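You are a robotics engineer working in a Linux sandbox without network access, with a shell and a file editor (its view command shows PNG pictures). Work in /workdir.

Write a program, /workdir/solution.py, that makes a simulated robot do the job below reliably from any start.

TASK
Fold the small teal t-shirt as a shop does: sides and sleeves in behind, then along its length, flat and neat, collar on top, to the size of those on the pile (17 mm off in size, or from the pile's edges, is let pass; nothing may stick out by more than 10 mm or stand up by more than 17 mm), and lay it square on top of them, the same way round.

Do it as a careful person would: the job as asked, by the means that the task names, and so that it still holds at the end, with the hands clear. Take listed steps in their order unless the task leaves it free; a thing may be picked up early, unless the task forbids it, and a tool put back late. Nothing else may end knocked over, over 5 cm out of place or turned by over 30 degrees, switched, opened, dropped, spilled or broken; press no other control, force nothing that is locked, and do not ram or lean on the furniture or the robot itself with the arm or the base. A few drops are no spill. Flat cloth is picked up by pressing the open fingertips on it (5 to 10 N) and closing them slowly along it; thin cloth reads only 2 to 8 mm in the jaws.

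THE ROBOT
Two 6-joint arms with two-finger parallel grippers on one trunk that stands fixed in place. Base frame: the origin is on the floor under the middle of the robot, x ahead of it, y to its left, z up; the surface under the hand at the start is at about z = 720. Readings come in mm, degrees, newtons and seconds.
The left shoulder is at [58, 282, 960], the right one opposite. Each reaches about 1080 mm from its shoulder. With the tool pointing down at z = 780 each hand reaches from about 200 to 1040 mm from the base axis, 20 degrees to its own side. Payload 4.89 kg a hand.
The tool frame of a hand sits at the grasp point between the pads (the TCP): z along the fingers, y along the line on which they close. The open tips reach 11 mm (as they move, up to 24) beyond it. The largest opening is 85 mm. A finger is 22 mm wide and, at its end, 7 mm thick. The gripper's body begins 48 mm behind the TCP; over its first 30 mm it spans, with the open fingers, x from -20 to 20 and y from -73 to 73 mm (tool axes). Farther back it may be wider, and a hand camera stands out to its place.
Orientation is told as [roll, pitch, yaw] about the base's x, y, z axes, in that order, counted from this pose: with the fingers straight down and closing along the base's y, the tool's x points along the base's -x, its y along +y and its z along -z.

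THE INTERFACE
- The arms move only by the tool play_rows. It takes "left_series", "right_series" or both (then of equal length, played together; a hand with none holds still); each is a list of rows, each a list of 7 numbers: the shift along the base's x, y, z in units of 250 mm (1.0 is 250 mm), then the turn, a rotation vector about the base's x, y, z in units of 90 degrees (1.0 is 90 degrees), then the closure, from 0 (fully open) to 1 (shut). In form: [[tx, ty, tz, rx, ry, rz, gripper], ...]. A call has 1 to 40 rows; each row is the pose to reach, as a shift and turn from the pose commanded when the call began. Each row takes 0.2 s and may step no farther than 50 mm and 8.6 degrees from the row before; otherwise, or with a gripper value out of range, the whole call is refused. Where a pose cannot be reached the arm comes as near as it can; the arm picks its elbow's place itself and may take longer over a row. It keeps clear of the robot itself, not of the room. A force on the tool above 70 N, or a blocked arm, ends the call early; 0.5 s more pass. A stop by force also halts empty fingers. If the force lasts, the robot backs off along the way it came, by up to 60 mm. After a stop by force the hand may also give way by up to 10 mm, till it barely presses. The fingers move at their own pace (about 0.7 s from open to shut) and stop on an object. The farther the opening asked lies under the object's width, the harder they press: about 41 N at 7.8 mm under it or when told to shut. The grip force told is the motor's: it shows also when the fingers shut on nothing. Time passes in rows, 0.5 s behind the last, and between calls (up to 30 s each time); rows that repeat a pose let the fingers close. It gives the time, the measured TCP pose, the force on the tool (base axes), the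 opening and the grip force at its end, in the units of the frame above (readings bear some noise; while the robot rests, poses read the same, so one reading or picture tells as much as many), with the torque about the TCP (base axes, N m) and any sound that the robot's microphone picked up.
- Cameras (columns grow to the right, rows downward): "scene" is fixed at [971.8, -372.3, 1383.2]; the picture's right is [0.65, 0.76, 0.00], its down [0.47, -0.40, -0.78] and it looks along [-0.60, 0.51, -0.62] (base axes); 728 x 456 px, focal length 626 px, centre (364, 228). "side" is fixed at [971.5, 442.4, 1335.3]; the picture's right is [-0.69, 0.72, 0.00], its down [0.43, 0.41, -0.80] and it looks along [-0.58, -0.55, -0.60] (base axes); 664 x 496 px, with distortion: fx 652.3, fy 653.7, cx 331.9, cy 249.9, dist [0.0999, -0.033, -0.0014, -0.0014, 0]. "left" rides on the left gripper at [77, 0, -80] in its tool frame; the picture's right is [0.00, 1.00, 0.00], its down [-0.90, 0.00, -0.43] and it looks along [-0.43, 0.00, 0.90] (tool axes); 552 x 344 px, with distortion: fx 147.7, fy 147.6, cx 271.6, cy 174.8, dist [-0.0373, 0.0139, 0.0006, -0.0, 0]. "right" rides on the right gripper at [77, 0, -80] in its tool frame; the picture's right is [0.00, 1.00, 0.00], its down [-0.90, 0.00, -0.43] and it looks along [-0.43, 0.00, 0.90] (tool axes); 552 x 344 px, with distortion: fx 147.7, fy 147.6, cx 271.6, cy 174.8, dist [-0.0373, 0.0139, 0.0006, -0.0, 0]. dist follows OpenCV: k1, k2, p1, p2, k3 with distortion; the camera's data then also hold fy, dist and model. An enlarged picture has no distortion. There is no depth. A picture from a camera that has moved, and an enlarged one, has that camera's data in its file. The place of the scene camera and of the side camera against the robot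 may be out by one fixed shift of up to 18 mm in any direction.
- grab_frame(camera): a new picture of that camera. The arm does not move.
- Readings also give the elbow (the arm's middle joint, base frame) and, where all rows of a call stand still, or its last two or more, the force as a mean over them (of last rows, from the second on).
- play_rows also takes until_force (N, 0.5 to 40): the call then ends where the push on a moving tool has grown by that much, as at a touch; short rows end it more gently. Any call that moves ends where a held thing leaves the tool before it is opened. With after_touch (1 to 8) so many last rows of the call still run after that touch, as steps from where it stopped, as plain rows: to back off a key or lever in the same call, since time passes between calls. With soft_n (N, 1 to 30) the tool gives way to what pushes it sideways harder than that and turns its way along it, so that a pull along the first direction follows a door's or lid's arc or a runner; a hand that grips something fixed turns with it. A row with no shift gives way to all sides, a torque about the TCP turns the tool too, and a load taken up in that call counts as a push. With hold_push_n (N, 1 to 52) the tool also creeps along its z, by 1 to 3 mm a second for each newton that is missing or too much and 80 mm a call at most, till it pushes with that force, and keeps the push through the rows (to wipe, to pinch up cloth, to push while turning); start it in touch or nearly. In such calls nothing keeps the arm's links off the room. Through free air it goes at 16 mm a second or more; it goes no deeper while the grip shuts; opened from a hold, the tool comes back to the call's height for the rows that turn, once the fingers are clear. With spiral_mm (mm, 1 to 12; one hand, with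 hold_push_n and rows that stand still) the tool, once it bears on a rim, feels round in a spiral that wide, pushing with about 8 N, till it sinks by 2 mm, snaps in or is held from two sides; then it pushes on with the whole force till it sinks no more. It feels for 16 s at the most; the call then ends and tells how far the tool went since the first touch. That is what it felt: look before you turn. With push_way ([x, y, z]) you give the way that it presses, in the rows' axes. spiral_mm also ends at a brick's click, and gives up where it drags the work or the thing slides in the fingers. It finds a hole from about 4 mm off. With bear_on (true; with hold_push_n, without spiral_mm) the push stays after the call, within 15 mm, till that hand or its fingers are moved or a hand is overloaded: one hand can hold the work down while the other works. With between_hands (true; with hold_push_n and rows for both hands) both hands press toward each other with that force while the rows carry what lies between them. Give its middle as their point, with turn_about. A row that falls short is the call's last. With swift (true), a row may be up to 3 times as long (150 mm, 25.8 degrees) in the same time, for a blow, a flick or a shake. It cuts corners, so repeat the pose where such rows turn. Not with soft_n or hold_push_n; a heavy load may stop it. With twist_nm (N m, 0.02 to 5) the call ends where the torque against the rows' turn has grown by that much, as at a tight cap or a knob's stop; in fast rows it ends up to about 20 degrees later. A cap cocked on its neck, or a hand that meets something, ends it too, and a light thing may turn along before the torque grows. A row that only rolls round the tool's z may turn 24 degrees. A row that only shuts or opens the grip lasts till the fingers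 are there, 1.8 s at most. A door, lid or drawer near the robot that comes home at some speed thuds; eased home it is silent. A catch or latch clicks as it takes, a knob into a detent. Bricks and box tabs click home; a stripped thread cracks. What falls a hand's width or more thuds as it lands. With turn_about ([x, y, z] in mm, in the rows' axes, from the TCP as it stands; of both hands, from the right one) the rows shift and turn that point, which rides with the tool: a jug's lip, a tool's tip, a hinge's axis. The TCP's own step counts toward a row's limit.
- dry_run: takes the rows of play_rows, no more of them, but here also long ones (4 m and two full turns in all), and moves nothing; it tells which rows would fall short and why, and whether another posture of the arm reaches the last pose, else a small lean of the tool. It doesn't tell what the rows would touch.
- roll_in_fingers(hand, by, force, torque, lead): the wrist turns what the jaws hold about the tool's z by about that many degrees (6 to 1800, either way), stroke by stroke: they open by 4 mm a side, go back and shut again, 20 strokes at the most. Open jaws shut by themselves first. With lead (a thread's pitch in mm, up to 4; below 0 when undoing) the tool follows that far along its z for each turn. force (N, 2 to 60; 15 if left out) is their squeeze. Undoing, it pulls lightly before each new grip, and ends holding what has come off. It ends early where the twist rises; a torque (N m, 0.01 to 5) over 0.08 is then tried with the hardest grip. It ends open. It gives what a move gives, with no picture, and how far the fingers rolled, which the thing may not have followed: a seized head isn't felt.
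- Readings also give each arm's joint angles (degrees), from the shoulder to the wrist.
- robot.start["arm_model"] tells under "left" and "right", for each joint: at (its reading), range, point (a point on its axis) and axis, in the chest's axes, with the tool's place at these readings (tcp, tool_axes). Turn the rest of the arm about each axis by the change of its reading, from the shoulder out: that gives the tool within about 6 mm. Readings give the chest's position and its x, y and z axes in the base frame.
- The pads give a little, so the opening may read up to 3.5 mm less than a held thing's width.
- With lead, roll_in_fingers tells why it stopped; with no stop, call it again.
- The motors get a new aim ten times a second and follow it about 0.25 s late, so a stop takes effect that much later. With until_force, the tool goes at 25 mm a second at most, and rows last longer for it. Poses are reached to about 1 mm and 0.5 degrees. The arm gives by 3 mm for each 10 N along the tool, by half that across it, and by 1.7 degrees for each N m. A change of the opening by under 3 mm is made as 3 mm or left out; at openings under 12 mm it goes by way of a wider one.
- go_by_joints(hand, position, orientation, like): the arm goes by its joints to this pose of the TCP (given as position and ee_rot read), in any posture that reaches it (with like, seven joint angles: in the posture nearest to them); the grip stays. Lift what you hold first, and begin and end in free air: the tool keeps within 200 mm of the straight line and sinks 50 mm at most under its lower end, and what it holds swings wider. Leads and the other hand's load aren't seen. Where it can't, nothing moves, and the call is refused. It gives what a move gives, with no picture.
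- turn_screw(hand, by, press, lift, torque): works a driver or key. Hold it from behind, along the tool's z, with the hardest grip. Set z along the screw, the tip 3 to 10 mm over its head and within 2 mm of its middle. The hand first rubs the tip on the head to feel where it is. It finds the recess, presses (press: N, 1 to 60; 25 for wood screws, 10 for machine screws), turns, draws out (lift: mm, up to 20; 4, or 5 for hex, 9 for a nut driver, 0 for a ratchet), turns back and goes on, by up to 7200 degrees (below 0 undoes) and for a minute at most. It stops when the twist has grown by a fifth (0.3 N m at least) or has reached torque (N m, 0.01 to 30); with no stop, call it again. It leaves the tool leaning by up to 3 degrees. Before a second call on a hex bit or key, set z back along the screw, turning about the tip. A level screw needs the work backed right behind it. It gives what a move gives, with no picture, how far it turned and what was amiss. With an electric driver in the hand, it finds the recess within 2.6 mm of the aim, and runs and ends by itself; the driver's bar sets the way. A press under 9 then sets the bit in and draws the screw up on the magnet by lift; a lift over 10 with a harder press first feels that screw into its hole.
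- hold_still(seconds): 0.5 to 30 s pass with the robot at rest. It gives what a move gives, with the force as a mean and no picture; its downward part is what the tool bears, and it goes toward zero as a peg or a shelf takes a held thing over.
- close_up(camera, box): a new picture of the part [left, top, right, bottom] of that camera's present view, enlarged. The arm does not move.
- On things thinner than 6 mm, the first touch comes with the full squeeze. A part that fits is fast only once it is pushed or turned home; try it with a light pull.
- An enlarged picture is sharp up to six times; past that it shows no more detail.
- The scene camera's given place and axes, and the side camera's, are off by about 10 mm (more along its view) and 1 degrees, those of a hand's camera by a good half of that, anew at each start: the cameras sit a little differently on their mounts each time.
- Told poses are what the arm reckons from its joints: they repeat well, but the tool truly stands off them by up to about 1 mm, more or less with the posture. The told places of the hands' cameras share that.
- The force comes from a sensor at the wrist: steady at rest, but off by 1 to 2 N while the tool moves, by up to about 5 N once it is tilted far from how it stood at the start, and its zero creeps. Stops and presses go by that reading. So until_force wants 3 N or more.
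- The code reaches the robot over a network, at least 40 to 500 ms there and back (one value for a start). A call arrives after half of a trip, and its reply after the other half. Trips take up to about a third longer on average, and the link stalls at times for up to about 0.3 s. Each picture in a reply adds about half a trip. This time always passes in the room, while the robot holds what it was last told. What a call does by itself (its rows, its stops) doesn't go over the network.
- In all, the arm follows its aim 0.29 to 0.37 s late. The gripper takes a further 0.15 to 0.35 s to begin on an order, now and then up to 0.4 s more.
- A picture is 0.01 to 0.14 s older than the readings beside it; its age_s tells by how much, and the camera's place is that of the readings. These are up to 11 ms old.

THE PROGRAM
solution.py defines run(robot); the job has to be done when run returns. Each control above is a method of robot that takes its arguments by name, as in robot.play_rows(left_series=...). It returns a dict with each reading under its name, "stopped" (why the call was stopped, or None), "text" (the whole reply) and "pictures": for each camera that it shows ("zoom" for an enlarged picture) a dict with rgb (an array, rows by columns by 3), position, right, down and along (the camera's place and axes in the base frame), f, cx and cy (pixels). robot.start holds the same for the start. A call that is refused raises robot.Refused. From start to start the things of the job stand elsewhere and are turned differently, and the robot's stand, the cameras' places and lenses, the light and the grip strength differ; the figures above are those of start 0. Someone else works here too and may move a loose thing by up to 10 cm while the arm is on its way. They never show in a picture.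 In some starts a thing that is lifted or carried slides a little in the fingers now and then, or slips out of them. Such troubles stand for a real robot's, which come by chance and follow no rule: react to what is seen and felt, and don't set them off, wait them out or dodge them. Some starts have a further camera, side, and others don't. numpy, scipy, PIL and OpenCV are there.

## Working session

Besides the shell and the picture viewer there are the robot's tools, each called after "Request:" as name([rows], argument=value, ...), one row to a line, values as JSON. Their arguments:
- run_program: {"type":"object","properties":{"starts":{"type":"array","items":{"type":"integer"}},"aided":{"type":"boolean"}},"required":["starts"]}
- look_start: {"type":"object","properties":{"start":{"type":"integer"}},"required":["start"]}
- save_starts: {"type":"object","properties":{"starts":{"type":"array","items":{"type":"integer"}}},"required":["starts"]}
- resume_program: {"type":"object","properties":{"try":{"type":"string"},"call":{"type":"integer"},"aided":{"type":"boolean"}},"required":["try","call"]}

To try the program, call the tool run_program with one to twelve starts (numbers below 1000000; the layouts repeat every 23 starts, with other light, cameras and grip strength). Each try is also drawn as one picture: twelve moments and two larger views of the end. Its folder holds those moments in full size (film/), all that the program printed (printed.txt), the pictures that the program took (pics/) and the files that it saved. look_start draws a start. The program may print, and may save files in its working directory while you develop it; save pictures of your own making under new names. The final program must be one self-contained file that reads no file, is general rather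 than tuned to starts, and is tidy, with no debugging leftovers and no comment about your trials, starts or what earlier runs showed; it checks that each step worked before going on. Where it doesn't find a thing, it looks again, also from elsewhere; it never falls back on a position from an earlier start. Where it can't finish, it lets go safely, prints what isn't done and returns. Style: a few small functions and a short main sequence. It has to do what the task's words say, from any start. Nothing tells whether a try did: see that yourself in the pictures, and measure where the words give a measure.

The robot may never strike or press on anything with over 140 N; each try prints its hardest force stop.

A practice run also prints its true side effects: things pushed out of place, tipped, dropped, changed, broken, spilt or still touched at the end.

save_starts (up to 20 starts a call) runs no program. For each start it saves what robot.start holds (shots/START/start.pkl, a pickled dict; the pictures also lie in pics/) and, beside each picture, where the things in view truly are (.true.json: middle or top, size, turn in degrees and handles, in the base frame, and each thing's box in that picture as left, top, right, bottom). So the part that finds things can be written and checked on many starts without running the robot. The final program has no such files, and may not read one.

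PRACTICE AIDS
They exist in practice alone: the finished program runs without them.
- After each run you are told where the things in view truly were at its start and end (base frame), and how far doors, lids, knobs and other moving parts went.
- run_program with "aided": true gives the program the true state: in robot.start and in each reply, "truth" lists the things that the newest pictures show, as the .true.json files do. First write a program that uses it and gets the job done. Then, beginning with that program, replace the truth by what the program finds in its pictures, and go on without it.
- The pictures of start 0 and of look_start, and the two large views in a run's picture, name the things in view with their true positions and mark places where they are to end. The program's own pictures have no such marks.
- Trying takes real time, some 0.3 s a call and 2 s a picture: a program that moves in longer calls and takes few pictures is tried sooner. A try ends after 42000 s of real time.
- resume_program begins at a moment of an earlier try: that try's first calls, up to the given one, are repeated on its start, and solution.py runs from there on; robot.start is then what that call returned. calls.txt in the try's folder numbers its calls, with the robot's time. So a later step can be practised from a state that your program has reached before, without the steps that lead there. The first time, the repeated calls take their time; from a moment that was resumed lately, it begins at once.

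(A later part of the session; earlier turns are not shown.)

```bash
cd /workdir/dev; ls; cat p_base.py
```

```text
arm.py
cal.py
cal2.py
chain.py
col.pkl
col.py
e1.py
e2.py
e3.py
e4.py
exp.py
fin.py
hm.py
lay.py
lg.sh
lib0.py
lib1.py
lib2.py
lk.py
m1.py
m2.py
m3.py
m_left0.png
m_left1.png
m_right0.png
m_right1.png
m_scene0.png
m_scene1.png
mk.py
mk.sh
mock.py
mock2.py
mockall.sh
mont.py
ov.py
p_act.py
p_act_014.py
p_act_016.py
p_base.py
p_base_016.py
ph.py
pr.py
r2.py
r3.py
r4.py
r5.py
sh.py
st.py
t1.py
t2.py
t3.py
t4.py
t5.py
t6.py
t7.py
tail.py
th.py
tr.py
v.png
v2.png
variants.py
vis.py
x0.py
z.py
"""Folds the teal t-shirt as a shop does and lays it on the pile.

All places are in a table frame: x runs from the table's front edge inward, y to the left
along that edge from the middle of the free lane, z up from the table top (mm, degrees).
A hand pose is [x, y, z of the shut fingertips, yaw, lean toward x, lean toward y, jaw gap].
"""
from collections import namedtuple
from itertools import combinations, product

import cv2
import numpy as np
from scipy.interpolate import interp1d
from scipy.optimize import least_squares
from scipy.spatial.transform import Rotation

HANDS = ('left', 'right')
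SIDE = {'left': 1, 'right': -1}
OTHER = {'left': 'right', 'right': 'left'}
TABLE_Z = 720.0
FINGER = 24.0                       # shut fingertips beyond the TCP
OPEN = 85.0
SPAN = 490.0                        # the shirt from sleeve to sleeve
WALL_GAP = 75.0                     # between the table's right end and the wall
TOLERANCE = 17.0
AHEAD, LEFT = np.array([1.0, 0.0]), np.array([0.0, 1.0])

Box = namedtuple('Box', 'centre axis length width')
# A point of the cloth's edge, the way out of the cloth there, a yaw to stay near, and the fingers' lean.
Grip = namedtuple('Grip', 'edge outward yaw lean', defaults=[np.zeros(2)])
# How far inside the edge the inner finger lands, the jaw gap, the tilt that lowers the outer finger, the push,
# and the shove inward that makes up for the way the closing finger drags the cloth.
Bite = namedtuple('Bite', 'depth gap tilt force shove', defaults=[0])
HEAP = Bite(22.5, 45, 0, 7)
LOOSE_SLEEVE = Bite(28, 40, 0, 7)
HEM = Bite(20, 32, 5, 7)
SIDE_EDGE = Bite(19, 32, 2, 7, 14)
SLEEVE = Bite(21, 32, 3, 7, 10)
CORNER = Bite(26, 38, 7, 9, 16)
CREASE = Bite(28, 40, 9, 10)


class Failed(Exception):
    """A step did not work and cannot be made good."""


# ---------------------------------------------------------------- geometry

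def unit(v):
    return np.asarray(v, float) / max(np.linalg.norm(v), 1e-9)


def perp(v):
    return np.array([-v[1], v[0]])


def heading(v):
    return np.degrees(np.arctan2(v[1], v[0]))


def toward(angle):
    return np.array([np.cos(np.radians(angle)), np.sin(np.radians(angle))])


def clearance(box, point):
    offset = point - box.centre
    return np.hypot(max(0, abs(offset @ box.axis) - box.length / 2), max(0, abs(offset @ perp(box.axis)) - box.width / 2))


def extreme(points, way):
    return points[np.argmax(points @ way)]


def pose(xy, z, yaw=0.0, lean=(0, 0), gap=0.0):
    return np.array([xy[0], xy[1], z, yaw, lean[0], lean[1], gap], float)


def jaw_yaw(axis, near):
    """The yaw nearest to `near` at which the jaws close along `axis`."""
    return (heading(axis) - near) % 180 - 90 + near


def tool_pose(poses):
    """TCP positions and turns of hand poses."""
    turn = (Rotation.from_rotvec(poses[:, [5, 4, 4]] * [1, -1, 0], degrees=True)
            * Rotation.from_rotvec(poses[:, [3, 3, 3]] * [0, 0, 1], degrees=True))
    axes = turn.as_matrix()
    tcp = poses[:, :3] + FINGER * axes[:, :, 2]
    tcp[:, 2] += 9 * np.abs(axes[:, 2, 0])
    return tcp, turn


# ---------------------------------------------------------------- arms

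class Arms:
    """Moves both hands and takes their pictures, in the table frame."""

    def __init__(self, robot):
        self.robot, self.reading = robot, robot.start
        self.mount = {hand: np.zeros(6) for hand in HANDS}
        self.at = {hand: pose((0, 0), 0, gap=OPEN) for hand in HANDS}
        self.origin, self.turn = np.array([0, 0, TABLE_Z]), Rotation.identity()
        self.wall = np.array([-50, -2000])      # the corner at which the wall on the right begins
        self.last_view = None
        self.shift_frame((0, 0), 0)

    def shift_frame(self, origin, angle):
        self.origin = self.origin + self.turn.apply([*origin, 0])
        self.turn = self.turn * Rotation.from_euler('z', angle, degrees=True)
        self.base = {hand: self.local([60, 420 * SIDE[hand], 960]) for hand in HANDS}
        for hand in HANDS:
            self.resync(hand)

    def local(self, point):
        return self.turn.inv().apply(np.asarray(point) - self.origin)

    def resync(self, hand):
        """Takes the hand's pose from the last reading."""
        turn = self.turn.inv() * Rotation.from_euler('xyz', self.reading[hand + '_ee_rot'], degrees=True)
        axes = turn.as_matrix()
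        lean = -unit(axes[:2, 2]) * np.degrees(np.arccos(min(1, axes[2, 2])))
        yaw = (Rotation.from_rotvec([-lean[1], lean[0], 0], degrees=True) * turn).as_rotvec(degrees=True)[2]
        tip = self.local(self.reading[hand + '_position']) - FINGER * axes[:, 2]
        self.at[hand] = pose(tip, tip[2] - 9 * abs(axes[2, 0]), yaw, lean, self.at[hand][6])

    def joints(self, hand, poses):
        """The places of the elbow and the three wrist joints at these poses, and the arm's stretch."""
        tcp, turn = tool_pose(np.atleast_2d(poses))
        back = turn.as_matrix()[:, :, 2]
        third = tcp + 242 * back - self.base[hand]
        plane = (np.arctan2(third[:, 1], third[:, 0])
                 + SIDE[hand] * np.arcsin(np.minimum(1, 134 / np.hypot(third[:, 0], third[:, 1]))))
        ahead, across = np.c_[np.cos(plane), np.sin(plane), 0 * plane], np.c_[-np.sin(plane), np.cos(plane), 0 * plane]
        link = np.cross(across, back)
        second = third - 100 * link / np.linalg.norm(link, axis=1, keepdims=True)
        first = second + 134 * SIDE[hand] * across
        stretch = np.linalg.norm(first, axis=1)
        rise = (np.arctan2(first[:, 2], (first * ahead).sum(1))
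                + np.arccos(np.clip((stretch ** 2 + 425 ** 2 - 392 ** 2) / (850 * stretch), -1, 1)))
        elbow = 425 * (np.cos(rise)[:, None] * ahead + np.outer(np.sin(rise), [0, 0, 1]))
        return np.array([elbow, first, second, third]) + self.base[hand], stretch

    def spare_reach(self, hand, poses):
        return 817 - self.joints(hand, poses)[1]

    def room(self, hand, poses):
        """How far the arm is from the shoulders, the chest and the wall."""
        joints, stretch = self.joints(hand, poses)
        wrist = (joints[1:] - self.local([0, 0, 0])) @ self.turn.as_matrix().T
        arm = np.vstack([np.linspace(joints[0], joints[1], 9), joints[2:]])
        return np.min([stretch - 170, np.linalg.norm((joints[3] - self.base[hand])[:, :2], axis=1) - 170,
                       np.linalg.norm((joints[1:] - self.base[OTHER[hand]])[..., :2], axis=2).min(0) - 275,
                       np.maximum(wrist[..., 0] - 210, np.abs(wrist[..., 1]) - 360).min(0),
                       np.maximum(arm[..., 1] - self.wall[1], self.wall[0] - arm[..., 0]).min(0) - 82], 0)

    def roomy(self, paths):
        """The paths, with the tools' lean changed, for all alike, as little as gives the arms room."""
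        changes = np.zeros((33 * 33, 7))
        changes[:, 4:6] = np.mgrid[-48:49:3, -48:49:3].reshape(2, -1).T
        best = [changes[0] * 0]
        for index in range(40, 201, 40):
            if all(self.room(hand, path[index])[0] > 0 for hand, path in paths.items()):
                best.append(best[0])
                continue
            cost = (changes ** 2 + (changes - best[-1]) ** 2 / 2).sum(1)
            for hand, path in paths.items():
                options = path[index] + changes
                cost += 20 * np.minimum(0, self.room(hand, options)) ** 2 + 1e4 * (np.linalg.norm(options[:, 4:6], axis=1) > 46)
            best.append(changes[np.argmin(cost)])
        change = interp1d(range(0, 201, 40), best, axis=0)(range(201))
        return {hand: self.leaned(hand, path + change) for hand, path in paths.items()}

    def leaned(self, hand, poses, along=None, margin=10):
        """The poses, leaning away from the arm (only along `along`, if given) as far as reach demands."""
        poses = np.array(poses, float, ndmin=2)
        out = poses[:, :2] - self.base[hand][:2]
        if along is not None:
            out = np.outer(out @ along, along)
        out /= np.linalg.norm(out, axis=1, keepdims=True) + 1e-9
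        steepest = np.interp(poses[:, 2], [0, 220], [45, 72])
        for _ in range(180):
            short = (self.spare_reach(hand, poses) < margin) & ((poses[:, 4:6] * out).sum(1) < steepest)
            if not short.any():
                break
            poses[short, 4:6] += 0.5 * out[short]
        return poses

    def reaches(self, hand, target, lean=35):
        target = self.leaned(hand, target)
        return np.linalg.norm(target[0, 4:6]) <= lean and self.spare_reach(hand, target)[0] > 5

    def plan(self, ways, step):
        """Rows through each hand's waypoints, within the limits of a step."""
        rows = {hand: [self.at[hand]] for hand in ways}
        for leg, limit in enumerate(np.broadcast_to(step, len(next(iter(ways.values()))))):
            fine = self.roomy({hand: np.linspace(rows[hand][-1], way[leg], 201) for hand, way in ways.items()})
            cost = np.full(200, 1e-9)
            for poses in fine.values():
                tcp, turn = tool_pose(poses)
                cost = np.max([cost, np.linalg.norm(np.diff(tcp, axis=0), axis=1) / limit,
                               np.degrees((turn[1:] * turn[:-1].inv()).magnitude()) / 7.6], axis=0)
            total = np.r_[0, np.cumsum(cost)]
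            marks = np.linspace(0, total[-1], int(np.ceil(total[-1])) + 1)[1:]
            for hand, poses in fine.items():
                rows[hand] += list(np.stack([np.interp(marks, total, column) for column in poses.T], 1))
        return {hand: np.array(poses[1:]) for hand, poses in rows.items()}

    def series(self, rows):
        arguments = {}
        for hand, poses in rows.items():
            tcp, turn = tool_pose(np.vstack([self.at[hand], poses]))
            arguments[hand + '_series'] = np.c_[self.turn.apply(tcp[1:] - tcp[0]) / 250,
                                                self.turn.apply((turn[1:] * turn[0].inv()).as_rotvec(degrees=True)) / 90,
                                                np.clip(1 - poses[:, 6] / OPEN, 0, 1)].tolist()
        return arguments

    def can_move(self, ways):
        rows = {hand: poses[:40] for hand, poses in self.plan(ways, 48).items()}
        return 'short' not in self.robot.dry_run(**self.series(rows))['text']

    def move(self, ways, step=48, **options):
        """Moves through the waypoints; False where the move was stopped or fell short."""
        rows = self.plan(ways, step)
        for first in range(0, len(next(iter(rows.values()))), 40):
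            part = {hand: poses[first:first + 40] for hand, poses in rows.items()}
            self.reading = self.robot.play_rows(**self.series(part), **options)
            self.at.update({hand: poses[-1] for hand, poses in part.items()})
            if self.reading['stopped'] or 'short' in self.reading['text']:
                for hand in part:
                    self.resync(hand)
                return False
        return True

    def shifted(self, hand, xy=(0, 0), up=0, gap=None):
        target = self.at[hand] + pose(xy, up)
        target[6] = target[6] if gap is None else gap
        return target

    def raised(self, hand, z):
        return self.shifted(hand, up=max(0, z - self.at[hand][2]))

    def holds(self, hand):
        return 0.4 < self.reading[hand + '_grip_width'] < 20

    def push(self, hand):
        return self.reading[hand + '_force'][2]

    def picture(self, hand):
        """An enlarged picture of the part of a hand camera's view that the fingers leave free."""
        lens = self.robot.start['pictures'][hand]
        box = np.array([-1.03, -1.1, 1.03, 0.19]) * lens['f'] + [lens['cx'], lens['cy']] * 2
        reply = self.robot.close_up(camera=hand, box=[int(max(0, side)) for side in box])
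        return dict(reply['pictures']['zoom'], hand=hand)

    def wide_picture(self, hand):
        return dict(self.robot.grab_frame(camera=hand)['pictures'][hand], hand=hand)

    def camera(self, picture, mount=None):
        """Place and axes (as columns) of a picture's camera, corrected for how it sits on its mount."""
        mount = self.mount[picture['hand']] if mount is None else mount
        axes = self.turn.inv().as_matrix() @ np.c_[picture['right'], picture['down'], picture['along']]
        return (self.local(picture['position']) + axes @ mount[:3],
                axes @ Rotation.from_rotvec(mount[3:], degrees=True).as_matrix())


# ---------------------------------------------------------------- seeing

def top_view(arms, picture, z, centre=(250, 0), half=(480, 640), res=2.0):
    """The picture laid onto the plane at height z: colours (black where unseen) and each pixel's place."""
    grid = np.dstack(np.meshgrid(*[np.arange(c - h, c + h, res) for c, h in zip(centre, half)], indexing='ij'))
    place, axes = arms.camera(picture)
    ray = (np.dstack([grid, np.full(grid.shape[:2], z)]) - place) @ axes
    flat = np.clip(ray[..., :2] / np.maximum(ray[..., 2:], 1), -2.3, 2.3)
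    k1, k2 = picture.get('dist', (0, 0))[:2]
    r2 = (flat ** 2).sum(2, keepdims=True)
    pixel = flat * (1 + k1 * r2 + k2 * r2 ** 2) * picture['f'] + [picture['cx'] - 0.5, picture['cy'] - 0.5]
    rgb = cv2.remap(np.maximum(picture['rgb'], 1), pixel.astype(np.float32), None, cv2.INTER_LINEAR)
    return rgb.astype(np.float32), grid


def seen(rgb, margin=3):
    return cv2.erode((rgb.min(2) >= 1).astype(np.uint8), np.ones((2 * margin + 1,) * 2)) > 0


def channels(rgb):
    return cv2.GaussianBlur(rgb, (0, 0), 0.8).transpose(2, 0, 1)


def is_teal(rgb):
    """Where the picture is teal, allowing for its colour cast and its compressed highlights."""
    red, green, blue = channels(rgb)
    grey = (red > 0.8 * green) & (red < 1.12 * green) & (green > 60) & (green < 210)
    cast = np.median(red[grey] / green[grey]) if grey.sum() > 200 else 0.95
    true_red, true_green = (np.minimum(light, 200) - 55 * np.log(1 - np.clip(light - 200, 0, 53) / 56) for light in (red, green))
    return (true_red < 0.81 * cast * true_green - 2) & (red < 0.93 * cast * green) & (blue > 0.75 * green) & (blue < 1.38 * green)


def blobs(mask):
    """The filled patches of a mask, largest first."""
    mask = cv2.morphologyEx(mask.astype(np.uint8), cv2.MORPH_OPEN, np.ones((3, 3)))
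    contours = cv2.findContours(mask, cv2.RETR_EXTERNAL, cv2.CHAIN_APPROX_SIMPLE)[0]
    return [cv2.drawContours(np.zeros_like(mask), [contour], 0, 1, -1) > 0
            for contour in sorted(contours, key=cv2.contourArea, reverse=True)[:6]]


def shirt_points(arms, picture, z=6, **window):
    """The places, 2 mm apart, that the shirt covers; None where it is not in view."""
    rgb, grid = top_view(arms, picture, z, **window)
    patches = blobs(is_teal(rgb))
    return grid[patches[0]] if patches and patches[0].sum() > 400 else None


def shows_print(arms, picture):
    """Whether the shirt's yellow print faces up."""
    rgb, grid = top_view(arms, picture, 6)
    red, green, blue = channels(rgb)
    shirt = cv2.morphologyEx(blobs(is_teal(rgb))[0].astype(np.uint8), cv2.MORPH_CLOSE, np.ones((41, 41))) > 0
    return ((red > 1.4 * blue) & (green > 1.3 * blue) & shirt & (grid[..., 0] > 10)).sum() > 300


def profile(points, centre, axis, stations):
    """The right and left bound of the points at these stations along an axis."""
    along, across = (points - centre) @ axis, (points - centre) @ perp(axis)
    slices = [across[np.abs(along - station) <= max(3, np.abs(along - station).min())] for station in stations]
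    return np.array([(part.min() - 1, part.max() + 1) for part in slices])


def fit_box(points, axis, band=(0.15, 0.75)):
    """The box whose sides follow those of the points within a band of their length."""
    centre = points.mean(0)
    for _ in range(3):
        along = (points - centre) @ axis
        ends = np.partition(along, (6, -7))[[6, -7]]
        stations = ends[0] + np.linspace(*band, 21) * (ends[1] - ends[0])
        bounds = profile(points, centre, axis, stations)
        middle = bounds.mean(1)
        slope = np.median([(middle[j] - middle[i]) / (stations[j] - stations[i])
                           for i, j in combinations(range(21), 2)])
        offset = np.median(middle - slope * (stations - ends.mean()))
        centre, axis = centre + axis * ends.mean() + perp(axis) * offset, unit(axis + slope * perp(axis))
    return Box(centre, axis, ends[1] - ends[0] + 3, np.median(np.diff(bounds)))


def features(arms, picture):
    """Rays (in the camera's axes), descriptors and directions of a picture's distinct spots."""
    rgb, grid = top_view(arms, picture, 15, (130, 0), (520, 640), 1.6)
    grey = np.clip(np.log(rgb.mean(2) + 12) * 90 - 240, 0, 255).astype(np.uint8)
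    spots, descriptors = cv2.SIFT_create(1000, contrastThreshold=0.01).detectAndCompute(grey, seen(rgb, 7).astype(np.uint8))
    places = grid[0, 0] + (np.array([spot.pt[::-1] for spot in spots]).reshape(-1, 2) - 0.25) * 1.6
    place, axes = arms.camera(picture)
    rays = (np.c_[places, np.full(len(places), 15)] - place) @ axes
    return rays / np.linalg.norm(rays, axis=1, keepdims=True), descriptors, np.radians([spot.angle for spot in spots])


def ray_misses(camera_a, camera_b, rays_a, rays_b):
    """By how many pixels pairs of rays fail to meet."""
    a, b, baseline = rays_a @ camera_a[1].T, rays_b @ camera_b[1].T, camera_b[0] - camera_a[0]
    return 250 * np.cross(a, b) @ baseline / np.sqrt((np.cross(baseline, a) ** 2 + np.cross(baseline, b) ** 2).sum(1))


def calibrate(arms, pictures):
    """Finds how the hand cameras sit on their mounts, so that rays to the same spot meet."""
    found = [(index, features(arms, picture)) for index, picture in enumerate(pictures)]
    pairs = []
    for (i, a), (j, b) in combinations([entry for entry in found if len(entry[1][0]) > 10], 2):
        match = np.array([(best.queryIdx, best.trainIdx) for best, second in cv2.BFMatcher().knnMatch(a[1], b[1], k=2)
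                          if best.distance < 0.8 * second.distance], int).reshape(-1, 2).T
        rays = a[0][match[0]], b[0][match[1]]
        good = ((np.abs(ray_misses(arms.camera(pictures[i]), arms.camera(pictures[j]), *rays)) < 9)
                & (np.cos(a[2][match[0]] - b[2][match[1]]) > 0.95))
        pairs.append((i, j, rays[0][good], rays[1][good]))

    def residuals(mounts, scale):
        cameras = [arms.camera(p, mounts.reshape(2, 6)[HANDS.index(p['hand'])]) for p in pictures]
        miss = np.concatenate([[]] + [ray_misses(cameras[i], cameras[j], a, b) for i, j, a, b in pairs])
        return np.r_[scale * np.sign(miss) * np.sqrt(np.log1p((miss / scale) ** 2)),
                     mounts / np.tile([13, 13, 25, 1.3, 1.3, 1.3], 2)]

    mounts = np.zeros(12)
    for scale in (2, 0.4):
        mounts = least_squares(residuals, mounts, args=(scale,)).x
    arms.mount = dict(zip(HANDS, mounts.reshape(2, 6)))


def find_edge(arms, pictures, heap):
    """The table's front edge, as the straight border of the floor: its point before the heap and its normal's angle."""
    border = []
    for picture in pictures:
        rgb, grid = top_view(arms, picture, 0, heap, (600, 600), 3)
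        red, green, blue = channels(rgb)
        floor = ((red > 1.15 * green) & (red > 1.45 * blue)).astype(np.uint8)
        floor = cv2.morphologyEx(floor, cv2.MORPH_OPEN, np.ones((3, 3))) > 0
        border.append(grid[floor & ~np.roll(floor, -1, 0) & seen(rgb)] + [1.5, 0] - heap)
    border = np.vstack(border)
    votes = {angle: np.convolve(np.histogram(border @ toward(angle), np.arange(-500, -100, 2))[0], [1, 2, 2, 2, 1], 'same')
             for angle in np.arange(-70, 70, 0.5)}
    angle = max(votes, key=lambda key: votes[key].max())
    if votes[angle].max() < 120:
        return None
    return heap + toward(angle) * (2 * votes[angle].argmax() - 499), angle


def pile_points(arms, picture, z):
    """The places and colours of the pile's top shirt: the nearest coloured patch of a shirt's size."""
    rgb, grid = top_view(arms, picture, z)
    colour = cv2.GaussianBlur(rgb, (0, 0), 0.8)
    tint = colour / (colour.sum(2, keepdims=True) + 3)
    vivid = (np.ptp(colour, axis=2) > 0.45 * colour.max(2) + 3) & ~is_teal(rgb) & (grid[..., 0] > 15)
    patches = [patch for patch in blobs(vivid) if 6000 < patch.sum() < 22000]
    if not patches:
        return None
    patch = min(patches, key=lambda patch: abs(grid[patch][:, 1].mean()))
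    top = blobs(patch & (np.linalg.norm(tint - np.median(tint[patch], 0), axis=2) < 0.085))[0]
    if not seen(rgb)[top].all():
        return None
    return grid[top], top, rgb


def pile_box(points, top, rgb):
    """The pile's box, its axis toward the end that shows the collar's seams."""
    corners = cv2.boxPoints(cv2.minAreaRect(points.astype(np.float32)))
    axis = unit(max(corners[1] - corners[0], corners[2] - corners[1], key=np.linalg.norm))
    shade = np.log(cv2.GaussianBlur(rgb.sum(2), (0, 0), 1) + 9)
    seams = np.abs(shade - cv2.GaussianBlur(shade, (0, 0), 3))[top]
    inner = (cv2.erode(top.astype(np.uint8), np.ones((13, 13))) > 0)[top]
    along, across = (points - points.mean(0)) @ axis, (points - points.mean(0)) @ perp(axis)
    score = [seams[inner & (way * along > 30) & (np.abs(across) < 55)].mean() for way in (1, -1)]
    box = fit_box(points, axis if score[0] > score[1] else -axis)
    return box._replace(length=box.length + 5, width=box.width + 8)     # the rounded rim lies in shade


def left_bound(arms, pictures, beyond):
    """Where, left of `beyond`, other things begin on the table; they show as sharp edges in several pictures."""
    cluttered = 0
    for picture in pictures:
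        rgb, grid = top_view(arms, picture, 10, (250, 0), (225, 600))
        shade = np.log(cv2.GaussianBlur(rgb.sum(2), (0, 0), 1) + 30)
        sharp = (np.hypot(*np.gradient(shade)) > 0.09) & seen(rgb, 5)
        cluttered = cluttered + cv2.dilate(sharp.astype(np.uint8), np.ones((5, 5)))
    taken = grid[0, :, 1][(cluttered >= 2).sum(0) > 20]
    return taken[taken > beyond].min(initial=600) + 6


def table_end(arms, pictures, beyond):
    """Where, right of `beyond`, the table ends: the strongest straight step in shade that the pictures share."""
    steps = 0
    for picture in pictures:
        rgb, grid = top_view(arms, picture, 0, (250, beyond - 200), (230, 200))
        step = np.diff(np.log(cv2.GaussianBlur(rgb, (0, 0), 1.5) + 20), axis=1) * seen(rgb, 7)[:, 1:, None]
        steps = steps + np.abs(np.clip(step, -0.03, 0.03).mean(0)).sum(1)
    return grid[0, np.argmax(steps), 1]
```

```bash
cd /workdir/dev; cat p_act.py
```

```text
# ---------------------------------------------------------------- looking

def parked(hand):
    return pose((250, 385 * SIDE[hand]), 300, gap=OPEN)


def approach(arms, spots):
    """Brings hands to these poses from above, once the other hand, unless it holds cloth, has gone aside."""
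    ways = {hand: [arms.raised(hand, 90)] + [parked(hand)] * 3 for hand in HANDS if arms.at[hand][6] > 0}
    arms.move({**ways, **{hand: [arms.raised(hand, 90)] * 2 + [spot] * 2 for hand, spot in spots.items()}})


def view_from(arms, hand, spot):
    approach(arms, {hand: spot})
    return arms.picture(hand)


def look(arms, centre, hand=None, z=6, height=385):
    """The shirt's points, seen from above a place, or else from places round it."""
    for shift in [(0, 0), (-120, 0), (120, 0), (0, -150), (0, 150)]:
        spot = pose(np.add(centre, shift), height, gap=OPEN)
        eye = hand or max(HANDS, key=lambda h: arms.spare_reach(h, spot)[0])
        arms.last_view = view_from(arms, eye, spot)
        points = shirt_points(arms, arms.last_view, z)
        if points is not None:
            return points
    raise Failed('the teal shirt is nowhere to be seen')


def look_at_pile(arms, centre, height):
    for shift in [(0, 40), (-90, 90), (90, 90), (0, 160)]:
        found = pile_points(arms, view_from(arms, 'right', pose(np.add(centre, shift), 380, gap=OPEN)), height - 14)
        if found:
            return pile_box(*found)
    raise Failed('the pile was not found')


def feel_height(arms, place):
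    arms.move({'right': [pose(place, 115, gap=4)] * 2})
    arms.move({'right': [pose(place, 10, gap=4)]}, step=5, until_force=3)
    height = arms.at['right'][2] + 1
    arms.move({'right': [pose(place, 115, gap=4)]})
    return height


def first_look(arms):
    """Sets the table frame roughly, with the heap straight ahead; returns the heap's place."""
    pictures = [dict(arms.robot.start['pictures'][hand], hand=hand) for hand in HANDS]
    for yaw, lean in [(0, -20), (0, 20), (60, 0), (-60, 0), (0, 0)]:
        patches = [shirt_points(arms, p, 25, centre=(600, 0), half=(500, 800)) for p in pictures]
        if any(patch is not None for patch in patches):
            heap = np.vstack([patch for patch in patches if patch is not None]).mean(0)
            edge = find_edge(arms, pictures, heap)
            if edge:
                arms.shift_frame(*edge)
                return np.array([np.linalg.norm(heap - edge[0]), 0])
        arms.move({hand: [pose(arms.at[hand], 385, yaw, (lean, 0), OPEN)] * 2 for hand in HANDS})
        pictures += [arms.picture(hand) for hand in HANDS]
    raise Failed("the shirt and the table's edge were not found")


def survey(arms):
    """Calibrates the cameras and sets the table frame; returns the heap's place, the pile's box and its height."""
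    heap = first_look(arms)
    pictures = []
    for x, y, z, yaw, lean in [(-60, 215, 385, 0, 0), (0, 190, 330, -75, 0), (0, 230, 260, 0, 14), (0, 250, 340, 65, 0)]:
        arms.move({hand: [pose(heap + (x, y * SIDE[hand]), z, yaw * SIDE[hand], (lean, 0), OPEN)] * 2 for hand in HANDS})
        pictures += [arms.picture(hand) for hand in HANDS]
    calibrate(arms, pictures)
    edge = find_edge(arms, pictures, heap)
    if edge:
        arms.shift_frame(*edge)
    sightings = [found[0].mean(0) for found in (pile_points(arms, picture, 50) for picture in pictures) if found]
    pile = look_at_pile(arms, np.median(sightings, 0) if sightings else (250, -350), 60)
    half = (abs(pile.axis[0]) * pile.width + abs(pile.axis[1]) * pile.length) / 2
    arms.wall[1] = table_end(arms, pictures[1::2], pile.centre[1] - half - 25) - WALL_GAP
    height = feel_height(arms, pile.centre)
    pile = look_at_pile(arms, pile.centre, height)
    leftmost = left_bound(arms, pictures[::2], 200) - SPAN / 2 - 25
    between_arms = (arms.base['left'][1] + arms.base['right'][1]) / 2
    lane = min(max(between_arms, pile.centre[1] + half + SPAN / 2 + 45), leftmost)
    arms.wall[1] -= lane
    arms.shift_frame((0, lane), 0)
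    return heap - (0, lane), pile._replace(centre=pile.centre - (0, lane)), height


# ---------------------------------------------------------------- handling cloth

def over_edge(arms, hand, grip, bite):
    """The pose with the open fingertips pressed down, one on the table and one inside the cloth's edge."""
    z = np.interp(bite.gap, [30, 47], [1.6, 0.5]) - 0.4 * min(bite.tilt, 5)
    for swing in (0, 15, -15, 30, -30, 45, -45):
        outward = toward(heading(grip.outward) + swing)
        lean = grip.lean - outward * bite.tilt
        target = pose(grip.edge - grip.outward * (bite.depth - bite.gap / 2), z, jaw_yaw(outward, grip.yaw), lean, bite.gap)
        target = arms.leaned(hand, target, perp(outward), 16)[0]
        if arms.spare_reach(hand, target)[0] > 10:
            stretch = target[4:6] - lean
            return target + pose(unit(stretch) * min(6, np.linalg.norm(stretch) / 2), 0)    # it stands on the fingers' corners
    raise Failed(f'the {hand} hand does not reach the cloth')


def seen_closely(arms, hand, grip):
    """The grip, set on the cloth's edge or corner as the hovering hand sees it."""
    points = shirt_points(arms, arms.picture(hand), centre=grip.edge, half=(70, 70), res=1.0)
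    if points is not None:
        ahead, aside = (points - grip.edge) @ grip.outward, np.abs((points - grip.edge) @ perp(grip.outward))
        best = np.argmax(ahead - 0.6 * aside - 99 * (aside > 15))
        if abs(ahead[best]) < 30 and aside[best] <= 15:
            return grip._replace(edge=points[best])
    return grip


def pinch(arms, grips, bite, refine=True):
    """Presses the open fingertips across the cloth's edge, shuts them and lifts a little; retries a miss."""
    if any(np.linalg.norm(a.edge - b.edge) < 110 for a, b in combinations(grips.values(), 2)):
        raise Failed('the places to pinch lie too close together')
    for deeper in (0, 5, 10):
        approach(arms, {hand: over_edge(arms, hand, grip, bite) + pose((0, 0), 110) for hand, grip in grips.items()})
        down = {hand: over_edge(arms, hand, seen_closely(arms, hand, grip) if refine else grip,
                                bite._replace(depth=bite.depth + deeper, gap=bite.gap + deeper)) for hand, grip in grips.items()}
        if not arms.move({hand: [spot + pose((0, 0), 18), spot, spot] for hand, spot in down.items()}, step=[48, 11, 48]):
            continue
        ease = {hand: (-grip.outward * bite.shove, np.clip((arms.push(hand) - bite.force) * 0.33, -2.5, 3))
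                for hand, grip in grips.items()}
        arms.move({hand: [arms.shifted(hand, xy, up), arms.shifted(hand, xy, up, 0), arms.shifted(hand, xy, 17, 0)]
                   for hand, (xy, up) in ease.items()})
        grips = {hand: grip for hand, grip in grips.items() if not arms.holds(hand)}
        if not grips:
            return
    raise Failed('the cloth could not be pinched')


def let_go(arms, onward, gap=28, up=70):
    """Opens the hands and draws them off the cloth, each along its own way."""
    arms.move({hand: [arms.shifted(hand, gap=gap), arms.shifted(hand, way * 26, 6, gap), arms.shifted(hand, way * 34, up, gap)]
               for hand, way in onward.items()})


def carry(arms, ways, step=48):
    """Moves hands that hold cloth, and checks that they got there and still hold it."""
    if not arms.move(ways, step):
        raise Failed('an arm was stopped while carrying the shirt')
    if not all(arms.holds(hand) for hand in ways):
        raise Failed('the shirt slipped from the fingers')


def hang_and_lay(arms, span, goal, yaws):
    """Lifts the shirt clear, pulls it taut and drags it in over the table's edge; returns how far short it ended."""
    def abreast(*stations):
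        return {hand: [pose((x, goal[1] + SIDE[hand] * span / 2), z, yaws[hand], (lean, 0)) for x, z, lean in stations]
                for hand in HANDS}

    carry(arms, {hand: [arms.raised(hand, 110), *way] for hand, way in abreast((0, 450, 0)).items()})
    arms.move({hand: [arms.shifted(hand, LEFT * SIDE[hand] * 75)] for hand in HANDS}, step=5, until_force=3)
    span = arms.at['left'][1] - arms.at['right'][1] - 8
    last = goal[0]
    while last > 0 and not all(arms.reaches(hand, way[0], 36) for hand, way in abreast((last, 8, -15)).items()):
        last -= 10
    for out, low in [(-80, 110), (-70, 190), (-50, 260), (-10, 320), (50, 340)]:
        dip = [(out - 10, 380, 0), (out, low, 0), (out + 10 + low, 40, -15)]
        if arms.can_move(abreast(*dip)):
            break
    carry(arms, abreast(*dip, (last, 8, -15)))
    return goal[0] - last


def drag_on(arms, distance):
    """Finishes a lay that one arm cannot reach to: the other drags by the middle of the leading edge."""
    hand = max(HANDS, key=lambda h: arms.spare_reach(h, pose(arms.at[h], 0))[0])
    middle = (arms.at['left'][:2] + arms.at['right'][:2]) / 2
    let_go(arms, {hand: AHEAD}, 44)
    points = look(arms, middle + (-60, SIDE[hand] * 120), hand)
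    pinch(arms, {hand: Grip(extreme(points[np.abs(points[:, 1] - middle[1]) < 8], AHEAD), AHEAD, -90 * SIDE[hand])}, HEM)
    let_go(arms, {OTHER[hand]: AHEAD}, 44)
    carry(arms, {hand: [pose(arms.at[hand][:2] + AHEAD * distance, 8, arms.at[hand][3], (-15, 0))]})
    let_go(arms, {hand: AHEAD}, 44)


def lay_out(arms, span, goal, yaws):
    short = hang_and_lay(arms, span, goal, yaws)
    if short > 45:
        drag_on(arms, short)
    else:
        let_go(arms, {hand: AHEAD for hand in HANDS}, TUNE['lay_gap'], 150)


def turn_over(arms, targets, height):
    """Carries the held edges over in an arc."""
    reach = max(np.linalg.norm(target[:2] - arms.at[hand][:2]) for hand, target in targets.items())
    share = np.linspace(0, 1, int(reach / 35) + 3)[1:, None]
    along, up = share / 2 + (1 - np.cos(np.pi * share)) / 4, pose((0, 0), height - 16) * np.abs(np.sin(np.pi * share)) ** 0.6
    carry(arms, {hand: list(arms.at[hand] + (target - arms.at[hand]) * along + up) for hand, target in targets.items()})


# ---------------------------------------------------------------- spreading

FACING = {hand: -90 * SIDE[hand] for hand in HANDS}


def take_heap(arms, points):
    """Pinches the two tips of the shirt that lie farthest apart, and returns the distance between the hands."""
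    hull = cv2.convexHull(points.astype(np.float32))[:, 0]
    tips = sorted(max(combinations(hull, 2), key=lambda pair: np.linalg.norm(pair[0] - pair[1])), key=lambda tip: -tip[1])
    across = -perp(unit(tips[0] - tips[1]))
    grips = {}
    for hand, tip, inset in zip(HANDS, tips, (20, 28)):
        middle = tip + inset * unit(points[np.linalg.norm(points - tip, axis=1) < 55].mean(0) - tip)
        grips[hand] = Grip(middle, across, heading(across) + FACING[hand], perp(across) * -8 * SIDE[hand])
    pinch(arms, grips, HEAP, refine=False)
    return np.linalg.norm(arms.at['left'][:2] - arms.at['right'][:2])


def open_up(arms, points):
    """Shakes the heap out by its tips, then by its sleeves, so that it lies open with the hem near."""
    hang_and_lay(arms, take_heap(arms, points), (400, 0), FACING)
    held = arms.at['left'][:2]
    let_go(arms, {'left': AHEAD}, 44)
    points = look(arms, (held[0] - 170, held[1] + 30), 'left')
    distance = np.linalg.norm(points - held, axis=1)
    sleeve = extreme(points[(distance > 130) & (distance < 205)], unit((-0.3, 1)))
    pinch(arms, {'left': Grip(sleeve + AHEAD * 12, LEFT, 0)}, LOOSE_SLEEVE)
    lay_out(arms, 330, (400, 0), FACING)


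def hem_place(arms, pile):
    """Where the hem is to lie: far in but in easy reach, with the shirt clear of the pile."""
    def drawback(place):
        end, lane = place
        gap = min(clearance(pile, (x, lane - (SPAN / 2 if x < end - 290 else 165))) for x in range(0, end, 20))
        strain = max(20 - arms.spare_reach(hand, pose((end + 10, lane + 85 * SIDE[hand]), 0))[0] for hand in HANDS)
        return (3 * max(0, 50 - gap) + np.interp(strain, [30, 110, 400], [0, 50, 1200])
                + np.interp(end, [390, 430, 480], [65, 20, 0]) - 0.1 * lane)

    return min(product(range(390, 481, 10), range(-100, 1, 10)), key=drawback)


def hem_corners(points, outward):
    """The corners of the edge that faces this way, by the side they lie on."""
    corners = {hand: extreme(points, outward + LEFT * SIDE[hand] * 0.8) for hand in HANDS}
    if not 250 < np.linalg.norm(corners['left'] - corners['right']) < 360:
        raise Failed('the hem does not lie open')
    return corners


def lay_by_hem(arms, points, way, goal):
    """Takes the hem, which faces this way, by its corners and lays the shirt out again, collar near."""
    corners = hem_corners(points, way)
    along = unit(corners['left'] - corners['right'])
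    outward = -perp(along) * way[0]
    pinch(arms, {hand: Grip(corners[hand] - along * SIDE[hand] * 16, outward, FACING[hand]) for hand in HANDS}, HEM)
    lay_out(arms, 240, goal, FACING)


def turn_by_hem(arms, points, goal):
    """Takes each near hem corner with the opposite hand and lays the shirt out again, collar near, same face up."""
    corners = hem_corners(points, -AHEAD)
    outward = perp(unit(corners['left'] - corners['right']))
    first = max(HANDS, key=lambda h: arms.spare_reach(h, pose(corners[h] + AHEAD * 250, 0))[0]
                + arms.spare_reach(OTHER[h], pose(corners[h], 0))[0])
    second, side = OTHER[first], SIDE[first]
    inward = perp(outward) * -side
    pinch(arms, {first: Grip(corners[second] + inward * 16, outward, -90 * side)}, HEM._replace(**TUNE['hem']))
    start = arms.at[first]
    carry(arms, {first: [pose(corners[first] + toward(heading(-inward) + side * angle) * radius, z, start[3] + side * angle)
                         for angle, radius, z in [(12, 265, 70), (45, 230, 130), (85, 230, 120)]]})
    near = shirt_points(arms, view_from(arms, second, pose(corners[first], 150, -90 * side, gap=32)),
                        centre=corners[first], half=(90, 90), res=1.0)
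    corner = corners[first] if near is None else extreme(near, outward + inward * 0.6)
    pinch(arms, {second: Grip(corner - inward * 16, outward, -90 * side)}, HEM._replace(**TUNE['hem']))
    middle = (arms.at[first][:2] + arms.at[second][:2]) / 2
    carry(arms, {hand: [pose(middle + toward(side * angle) * 115 * (1 if hand == first else -1), z, side * yaw)
                        for angle, z, yaw in [(0, 200, 0 if hand == first else -40), (45, 380, 45), (90, 450, 90)]]
                 for hand in HANDS})
    lay_out(arms, 240, goal, dict.fromkeys(HANDS, 90 * side))


def body_box(points):
    """The flat shirt's box, its axis from the middle of the hem end to the middle of the collar."""
    box = fit_box(points, -AHEAD, (0.1, 0.5))
    stations = np.array([-0.3 * box.length, box.length / 2 - 20])
    middle = profile(points, box.centre, box.axis, stations).mean(1)
    slope = np.diff(middle)[0] / np.diff(stations)[0]
    return box._replace(centre=box.centre + perp(box.axis) * (middle[0] - slope * stations[0]),
                        axis=unit(box.axis + slope * perp(box.axis)))


def lies_flat(points):
    """Whether the outline is that of a spread t-shirt with the collar near."""
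    body = body_box(points)
    widths = np.diff(profile(points, body.centre, body.axis, np.array([-0.4, -0.1, 0.22, 0.48]) * body.length))[:, 0]
    return (body.axis[0] < -0.97 and 420 < body.length < 465 and widths[:2].min() > 285
            and widths[2] > 370 and widths[3] < 180)


def spread(arms, heap, pile):
    """Brings the shirt to lie flat and face down, collar near; returns its points."""
    goal = hem_place(arms, pile)
    open_up(arms, look(arms, heap, z=8, height=330))
    points = look(arms, (220, 0))
    if shows_print(arms, arms.last_view):
        lay_by_hem(arms, points, -AHEAD, goal)
    else:
        turn_by_hem(arms, points, goal)
    for tries_left in (2, 1, 0):
        points = look(arms, (goal[0] - 200, goal[1]))
        if shows_print(arms, arms.last_view):
            raise Failed('the shirt lies face up')
        if lies_flat(points):
            return points
        if tries_left:
            lay_by_hem(arms, points, AHEAD, goal)
    raise Failed('the shirt does not lie flat')


# ---------------------------------------------------------------- folding

def side_bound(points, body, hand, station):
    """How far out the cloth reaches on this hand's side, at a distance from the collar's end."""
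    bounds = profile(points, body.centre, body.axis, body.length / 2 - station + np.arange(-15, 16, 5))
    return abs(np.median(bounds[:, int(hand == 'right')]))


def fold_side(arms, points, body, hand, crease, pile):
    """Turns one side over, first by its edge, then by its sleeve, to a crease so far from the shirt's middle."""
    def place(station, out):
        return body.centre + body.axis * (body.length / 2 - station) + outward * out

    outward = -perp(body.axis) * SIDE[hand]
    station = 440 - TUNE['station']
    edge = side_bound(points, body, hand, station)
    pinch(arms, {hand: Grip(place(station, edge), outward, 0)}, SIDE_EDGE._replace(**TUNE['edge']))
    target = place(station - TUNE['edge_slack'], 2 * crease - edge + SIDE_EDGE.depth + TUNE['edge_roll'])
    turn_over(arms, {hand: pose(target, 16, arms.at[hand][3], outward * TUNE['edge_lean'])}, TUNE['edge_arc'])
    let_go(arms, {hand: -outward})

    points = look(arms, body.centre, hand)
    tip = extreme(points[(points - body.centre) @ body.axis > 0.05 * body.length], outward)
    span, inset = (tip - body.centre) @ outward, max(0, 52 - clearance(pile, tip))
    pinch(arms, {hand: Grip(tip - outward * inset, outward, 0)}, SLEEVE._replace(**TUNE['sleeve']), refine=not inset)
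    target = pose(place(440 - TUNE['sleeve_station'], 2 * crease - span + SLEEVE.depth + inset), 24, arms.at[hand][3])
    turn_over(arms, {hand: target}, TUNE['arc'])
    near = shirt_points(arms, arms.wide_picture(hand), centre=place(120, crease), half=(130, 70), res=1.0)
    excess = 0 if near is None else side_bound(near, body, hand, 85) + TUNE['flatten'] - crease
    carry(arms, {hand: [target + pose(-outward * np.clip(2 * excess, 0, 70), 0, 0, outward * TUNE['sleeve_lean'])]})
    let_go(arms, {hand: -outward})


def fold_sides(arms, points, pile):
    """Folds both sides in, the second to the pile's width from the first; returns the strip's points."""
    body, width = body_box(points), pile.width - TUNE['narrower']
    fold_side(arms, points, body, 'left', width / 2, pile)
    points = look(arms, body.centre)
    done = np.mean([side_bound(points, body, 'left', station) for station in (100, 170, 240)])
    fold_side(arms, points, body, 'right', np.clip(width - done, width / 2 - 8, width / 2 + 8), pile)
    points = look(arms, body.centre, z=10)
    if np.ptp(points @ perp(fit_box(points, -AHEAD).axis)) > pile.width + 60:
        raise Failed('the sides did not stay folded')
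    return points


def fold_length(arms, points, pile):
    """Turns the hem over onto the collar end, by its corners; returns the packet's box."""
    strip = fit_box(points, -AHEAD, (0.3, 0.85))
    sideways = {hand: -perp(strip.axis) * SIDE[hand] for hand in HANDS}
    corners = {hand: extreme(points, way - strip.axis) for hand, way in sideways.items()}
    pinch(arms, {hand: Grip(corners[hand], unit(way - strip.axis), FACING[hand] / 2) for hand, way in sideways.items()},
          CORNER._replace(**TUNE['corner']))
    apart = np.linalg.norm(arms.at['left'][:2] - arms.at['right'][:2])
    collar = strip.centre + strip.axis * (strip.length / 2 - (2 * pile.length - strip.length + TUNE['short']))
    onward = {hand: unit(way + strip.axis) for hand, way in sideways.items()}
    turn_over(arms, {hand: pose(collar + way * apart / 2, TUNE['length_z'], arms.at[hand][3] - 70 * SIDE[hand], onward[hand] * -TUNE['length_lean'])
                     for hand, way in sideways.items()}, TUNE['length_arc'])
    let_go(arms, onward)
    packet = fit_box(look(arms, strip.centre + strip.axis * strip.length / 4, z=14, height=300), -strip.axis, (0.25, 0.85))
    if packet.length > pile.length + 60:
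        raise Failed('the length fold did not hold')
    return packet


# ---------------------------------------------------------------- stacking

def stack(arms, packet, pile, height):
    """Lifts the folded shirt by its crease and lays it on the pile from the far edge, so that the collar comes on top."""
    def abreast(box, *stations):
        return {hand: [pose(box.centre + box.axis * (along + held[0]) + perp(box.axis) * held[1], z, heading(box.axis) + FACING[hand],
                            box.axis * lean - perp(box.axis) * 5 * SIDE[hand]) for along, z, lean in stations]
                for hand, held in holds.items()}

    def farthest():
        return next((along for along in range(140, 0, -5) if all(
            arms.reaches(hand, way[0], 80) for hand, way in abreast(pile, (along + 4, height + 215, 20)).items())), 0)

    holds = {hand: np.array([0, TUNE['hold'] * SIDE[hand]]) for hand in HANDS}
    if farthest() < 125:
        holds['left'][1] = packet.width / 2 - 12
    pinch(arms, {hand: Grip(way[0][:2], packet.axis, way[0][3], way[0][4:6])
                 for hand, way in abreast(packet, (packet.length / 2, 0, 0)).items()}, CREASE._replace(**TUNE['crease']))
    middle = np.mean([arms.at[hand][:2] for hand in HANDS], 0)
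    holds = {hand: np.array([(arms.at[hand][:2] - middle) @ packet.axis, (arms.at[hand][:2] - packet.centre) @ perp(packet.axis)])
             for hand in HANDS}
    far, last = farthest(), TUNE['fin'] - packet.length / 2
    carry(arms, abreast(packet, (80, 130, 0), (30, 250, 0), (30, height + 260, 0)), 35)
    carry(arms, abreast(pile, (far - 60, height + 260, 20), (far, height + 255, 20), (far, height + np.interp(far, [110, 140], [215, 185]), 20),
                        *[(min(far, last + along), height + up, lean) for along, up, lean in [(140, 165, 25), (75, 90, 35), (28, 26, 45), (0, 20, 45)]]),
          [35, 35, 20, 22, 22, 22, 22])
    let_go(arms, dict.fromkeys(HANDS, -pile.axis), 26)


def pat(arms, pile, height):
    """Presses the corners of the crease down."""
    spots = {hand: pose(pile.centre - pile.axis * (pile.length / 2 - TUNE['pat_in']) + perp(pile.axis) * SIDE[hand] * (pile.width / 2 - TUNE['pat_in']),
                        height, heading(pile.axis) + FACING[hand], pile.axis * 12 - perp(pile.axis) * 8 * SIDE[hand], 12) for hand in HANDS}
    arms.move({hand: [spot + pose((0, 0), up) for up in (75, 40, TUNE['pat_z'], TUNE['pat_z'])] for hand, spot in spots.items()}, step=[48, 48, 12, 12])
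    arms.move({hand: [spot + pose((0, 0), 80)] for hand, spot in spots.items()})


def check_result(arms, pile, height):
    points = look(arms, pile.centre + (0, 30), 'right', z=height + 12, height=380) - pile.centre
    for way, size in [(pile.axis, pile.length), (perp(pile.axis), pile.width)]:
        ends = np.percentile(points @ way, (0.1, 99.9))
        if max(abs(ends[1] - ends[0] - size), *np.abs(np.abs(ends) - size / 2)) > TOLERANCE:
            raise Failed("the shirt lies on the pile, but is off the pile's size or edges")
    if not shows_print(arms, arms.last_view):
        raise Failed('the shirt lies on the pile, but not with its front on top')


def withdraw(arms):
    """Sets down what the hands still hold and takes them clear."""
    holding = [hand for hand in HANDS if arms.at[hand][6] == 0]
    if holding:
        middle = np.mean([arms.at[hand][:2] for hand in holding], 0)
        if min(arms.at[hand][2] for hand in holding) > 120:
            arms.move({hand: [arms.shifted(hand, (200, 0) - middle, up) for up in (0, 60 - arms.at[hand][2])] for hand in holding})
        arms.move({hand: [arms.shifted(hand, gap=40)] * 2 for hand in holding})
    arms.move({hand: [arms.raised(hand, 150), parked(hand)] for hand in HANDS})


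def run(robot):
    arms = Arms(robot)
    try:
        heap, pile, height = survey(arms)
        shirt = spread(arms, heap, pile)
        strip = fold_sides(arms, shirt, pile)
        packet = fold_length(arms, strip, pile)
        pile = look_at_pile(arms, pile.centre, height)
        stack(arms, packet, pile, height)
        pat(arms, pile, height)
        check_result(arms, pile, height)
    except (Failed, robot.Refused) as problem:
        print('Not done:', problem)
    withdraw(arms)
```

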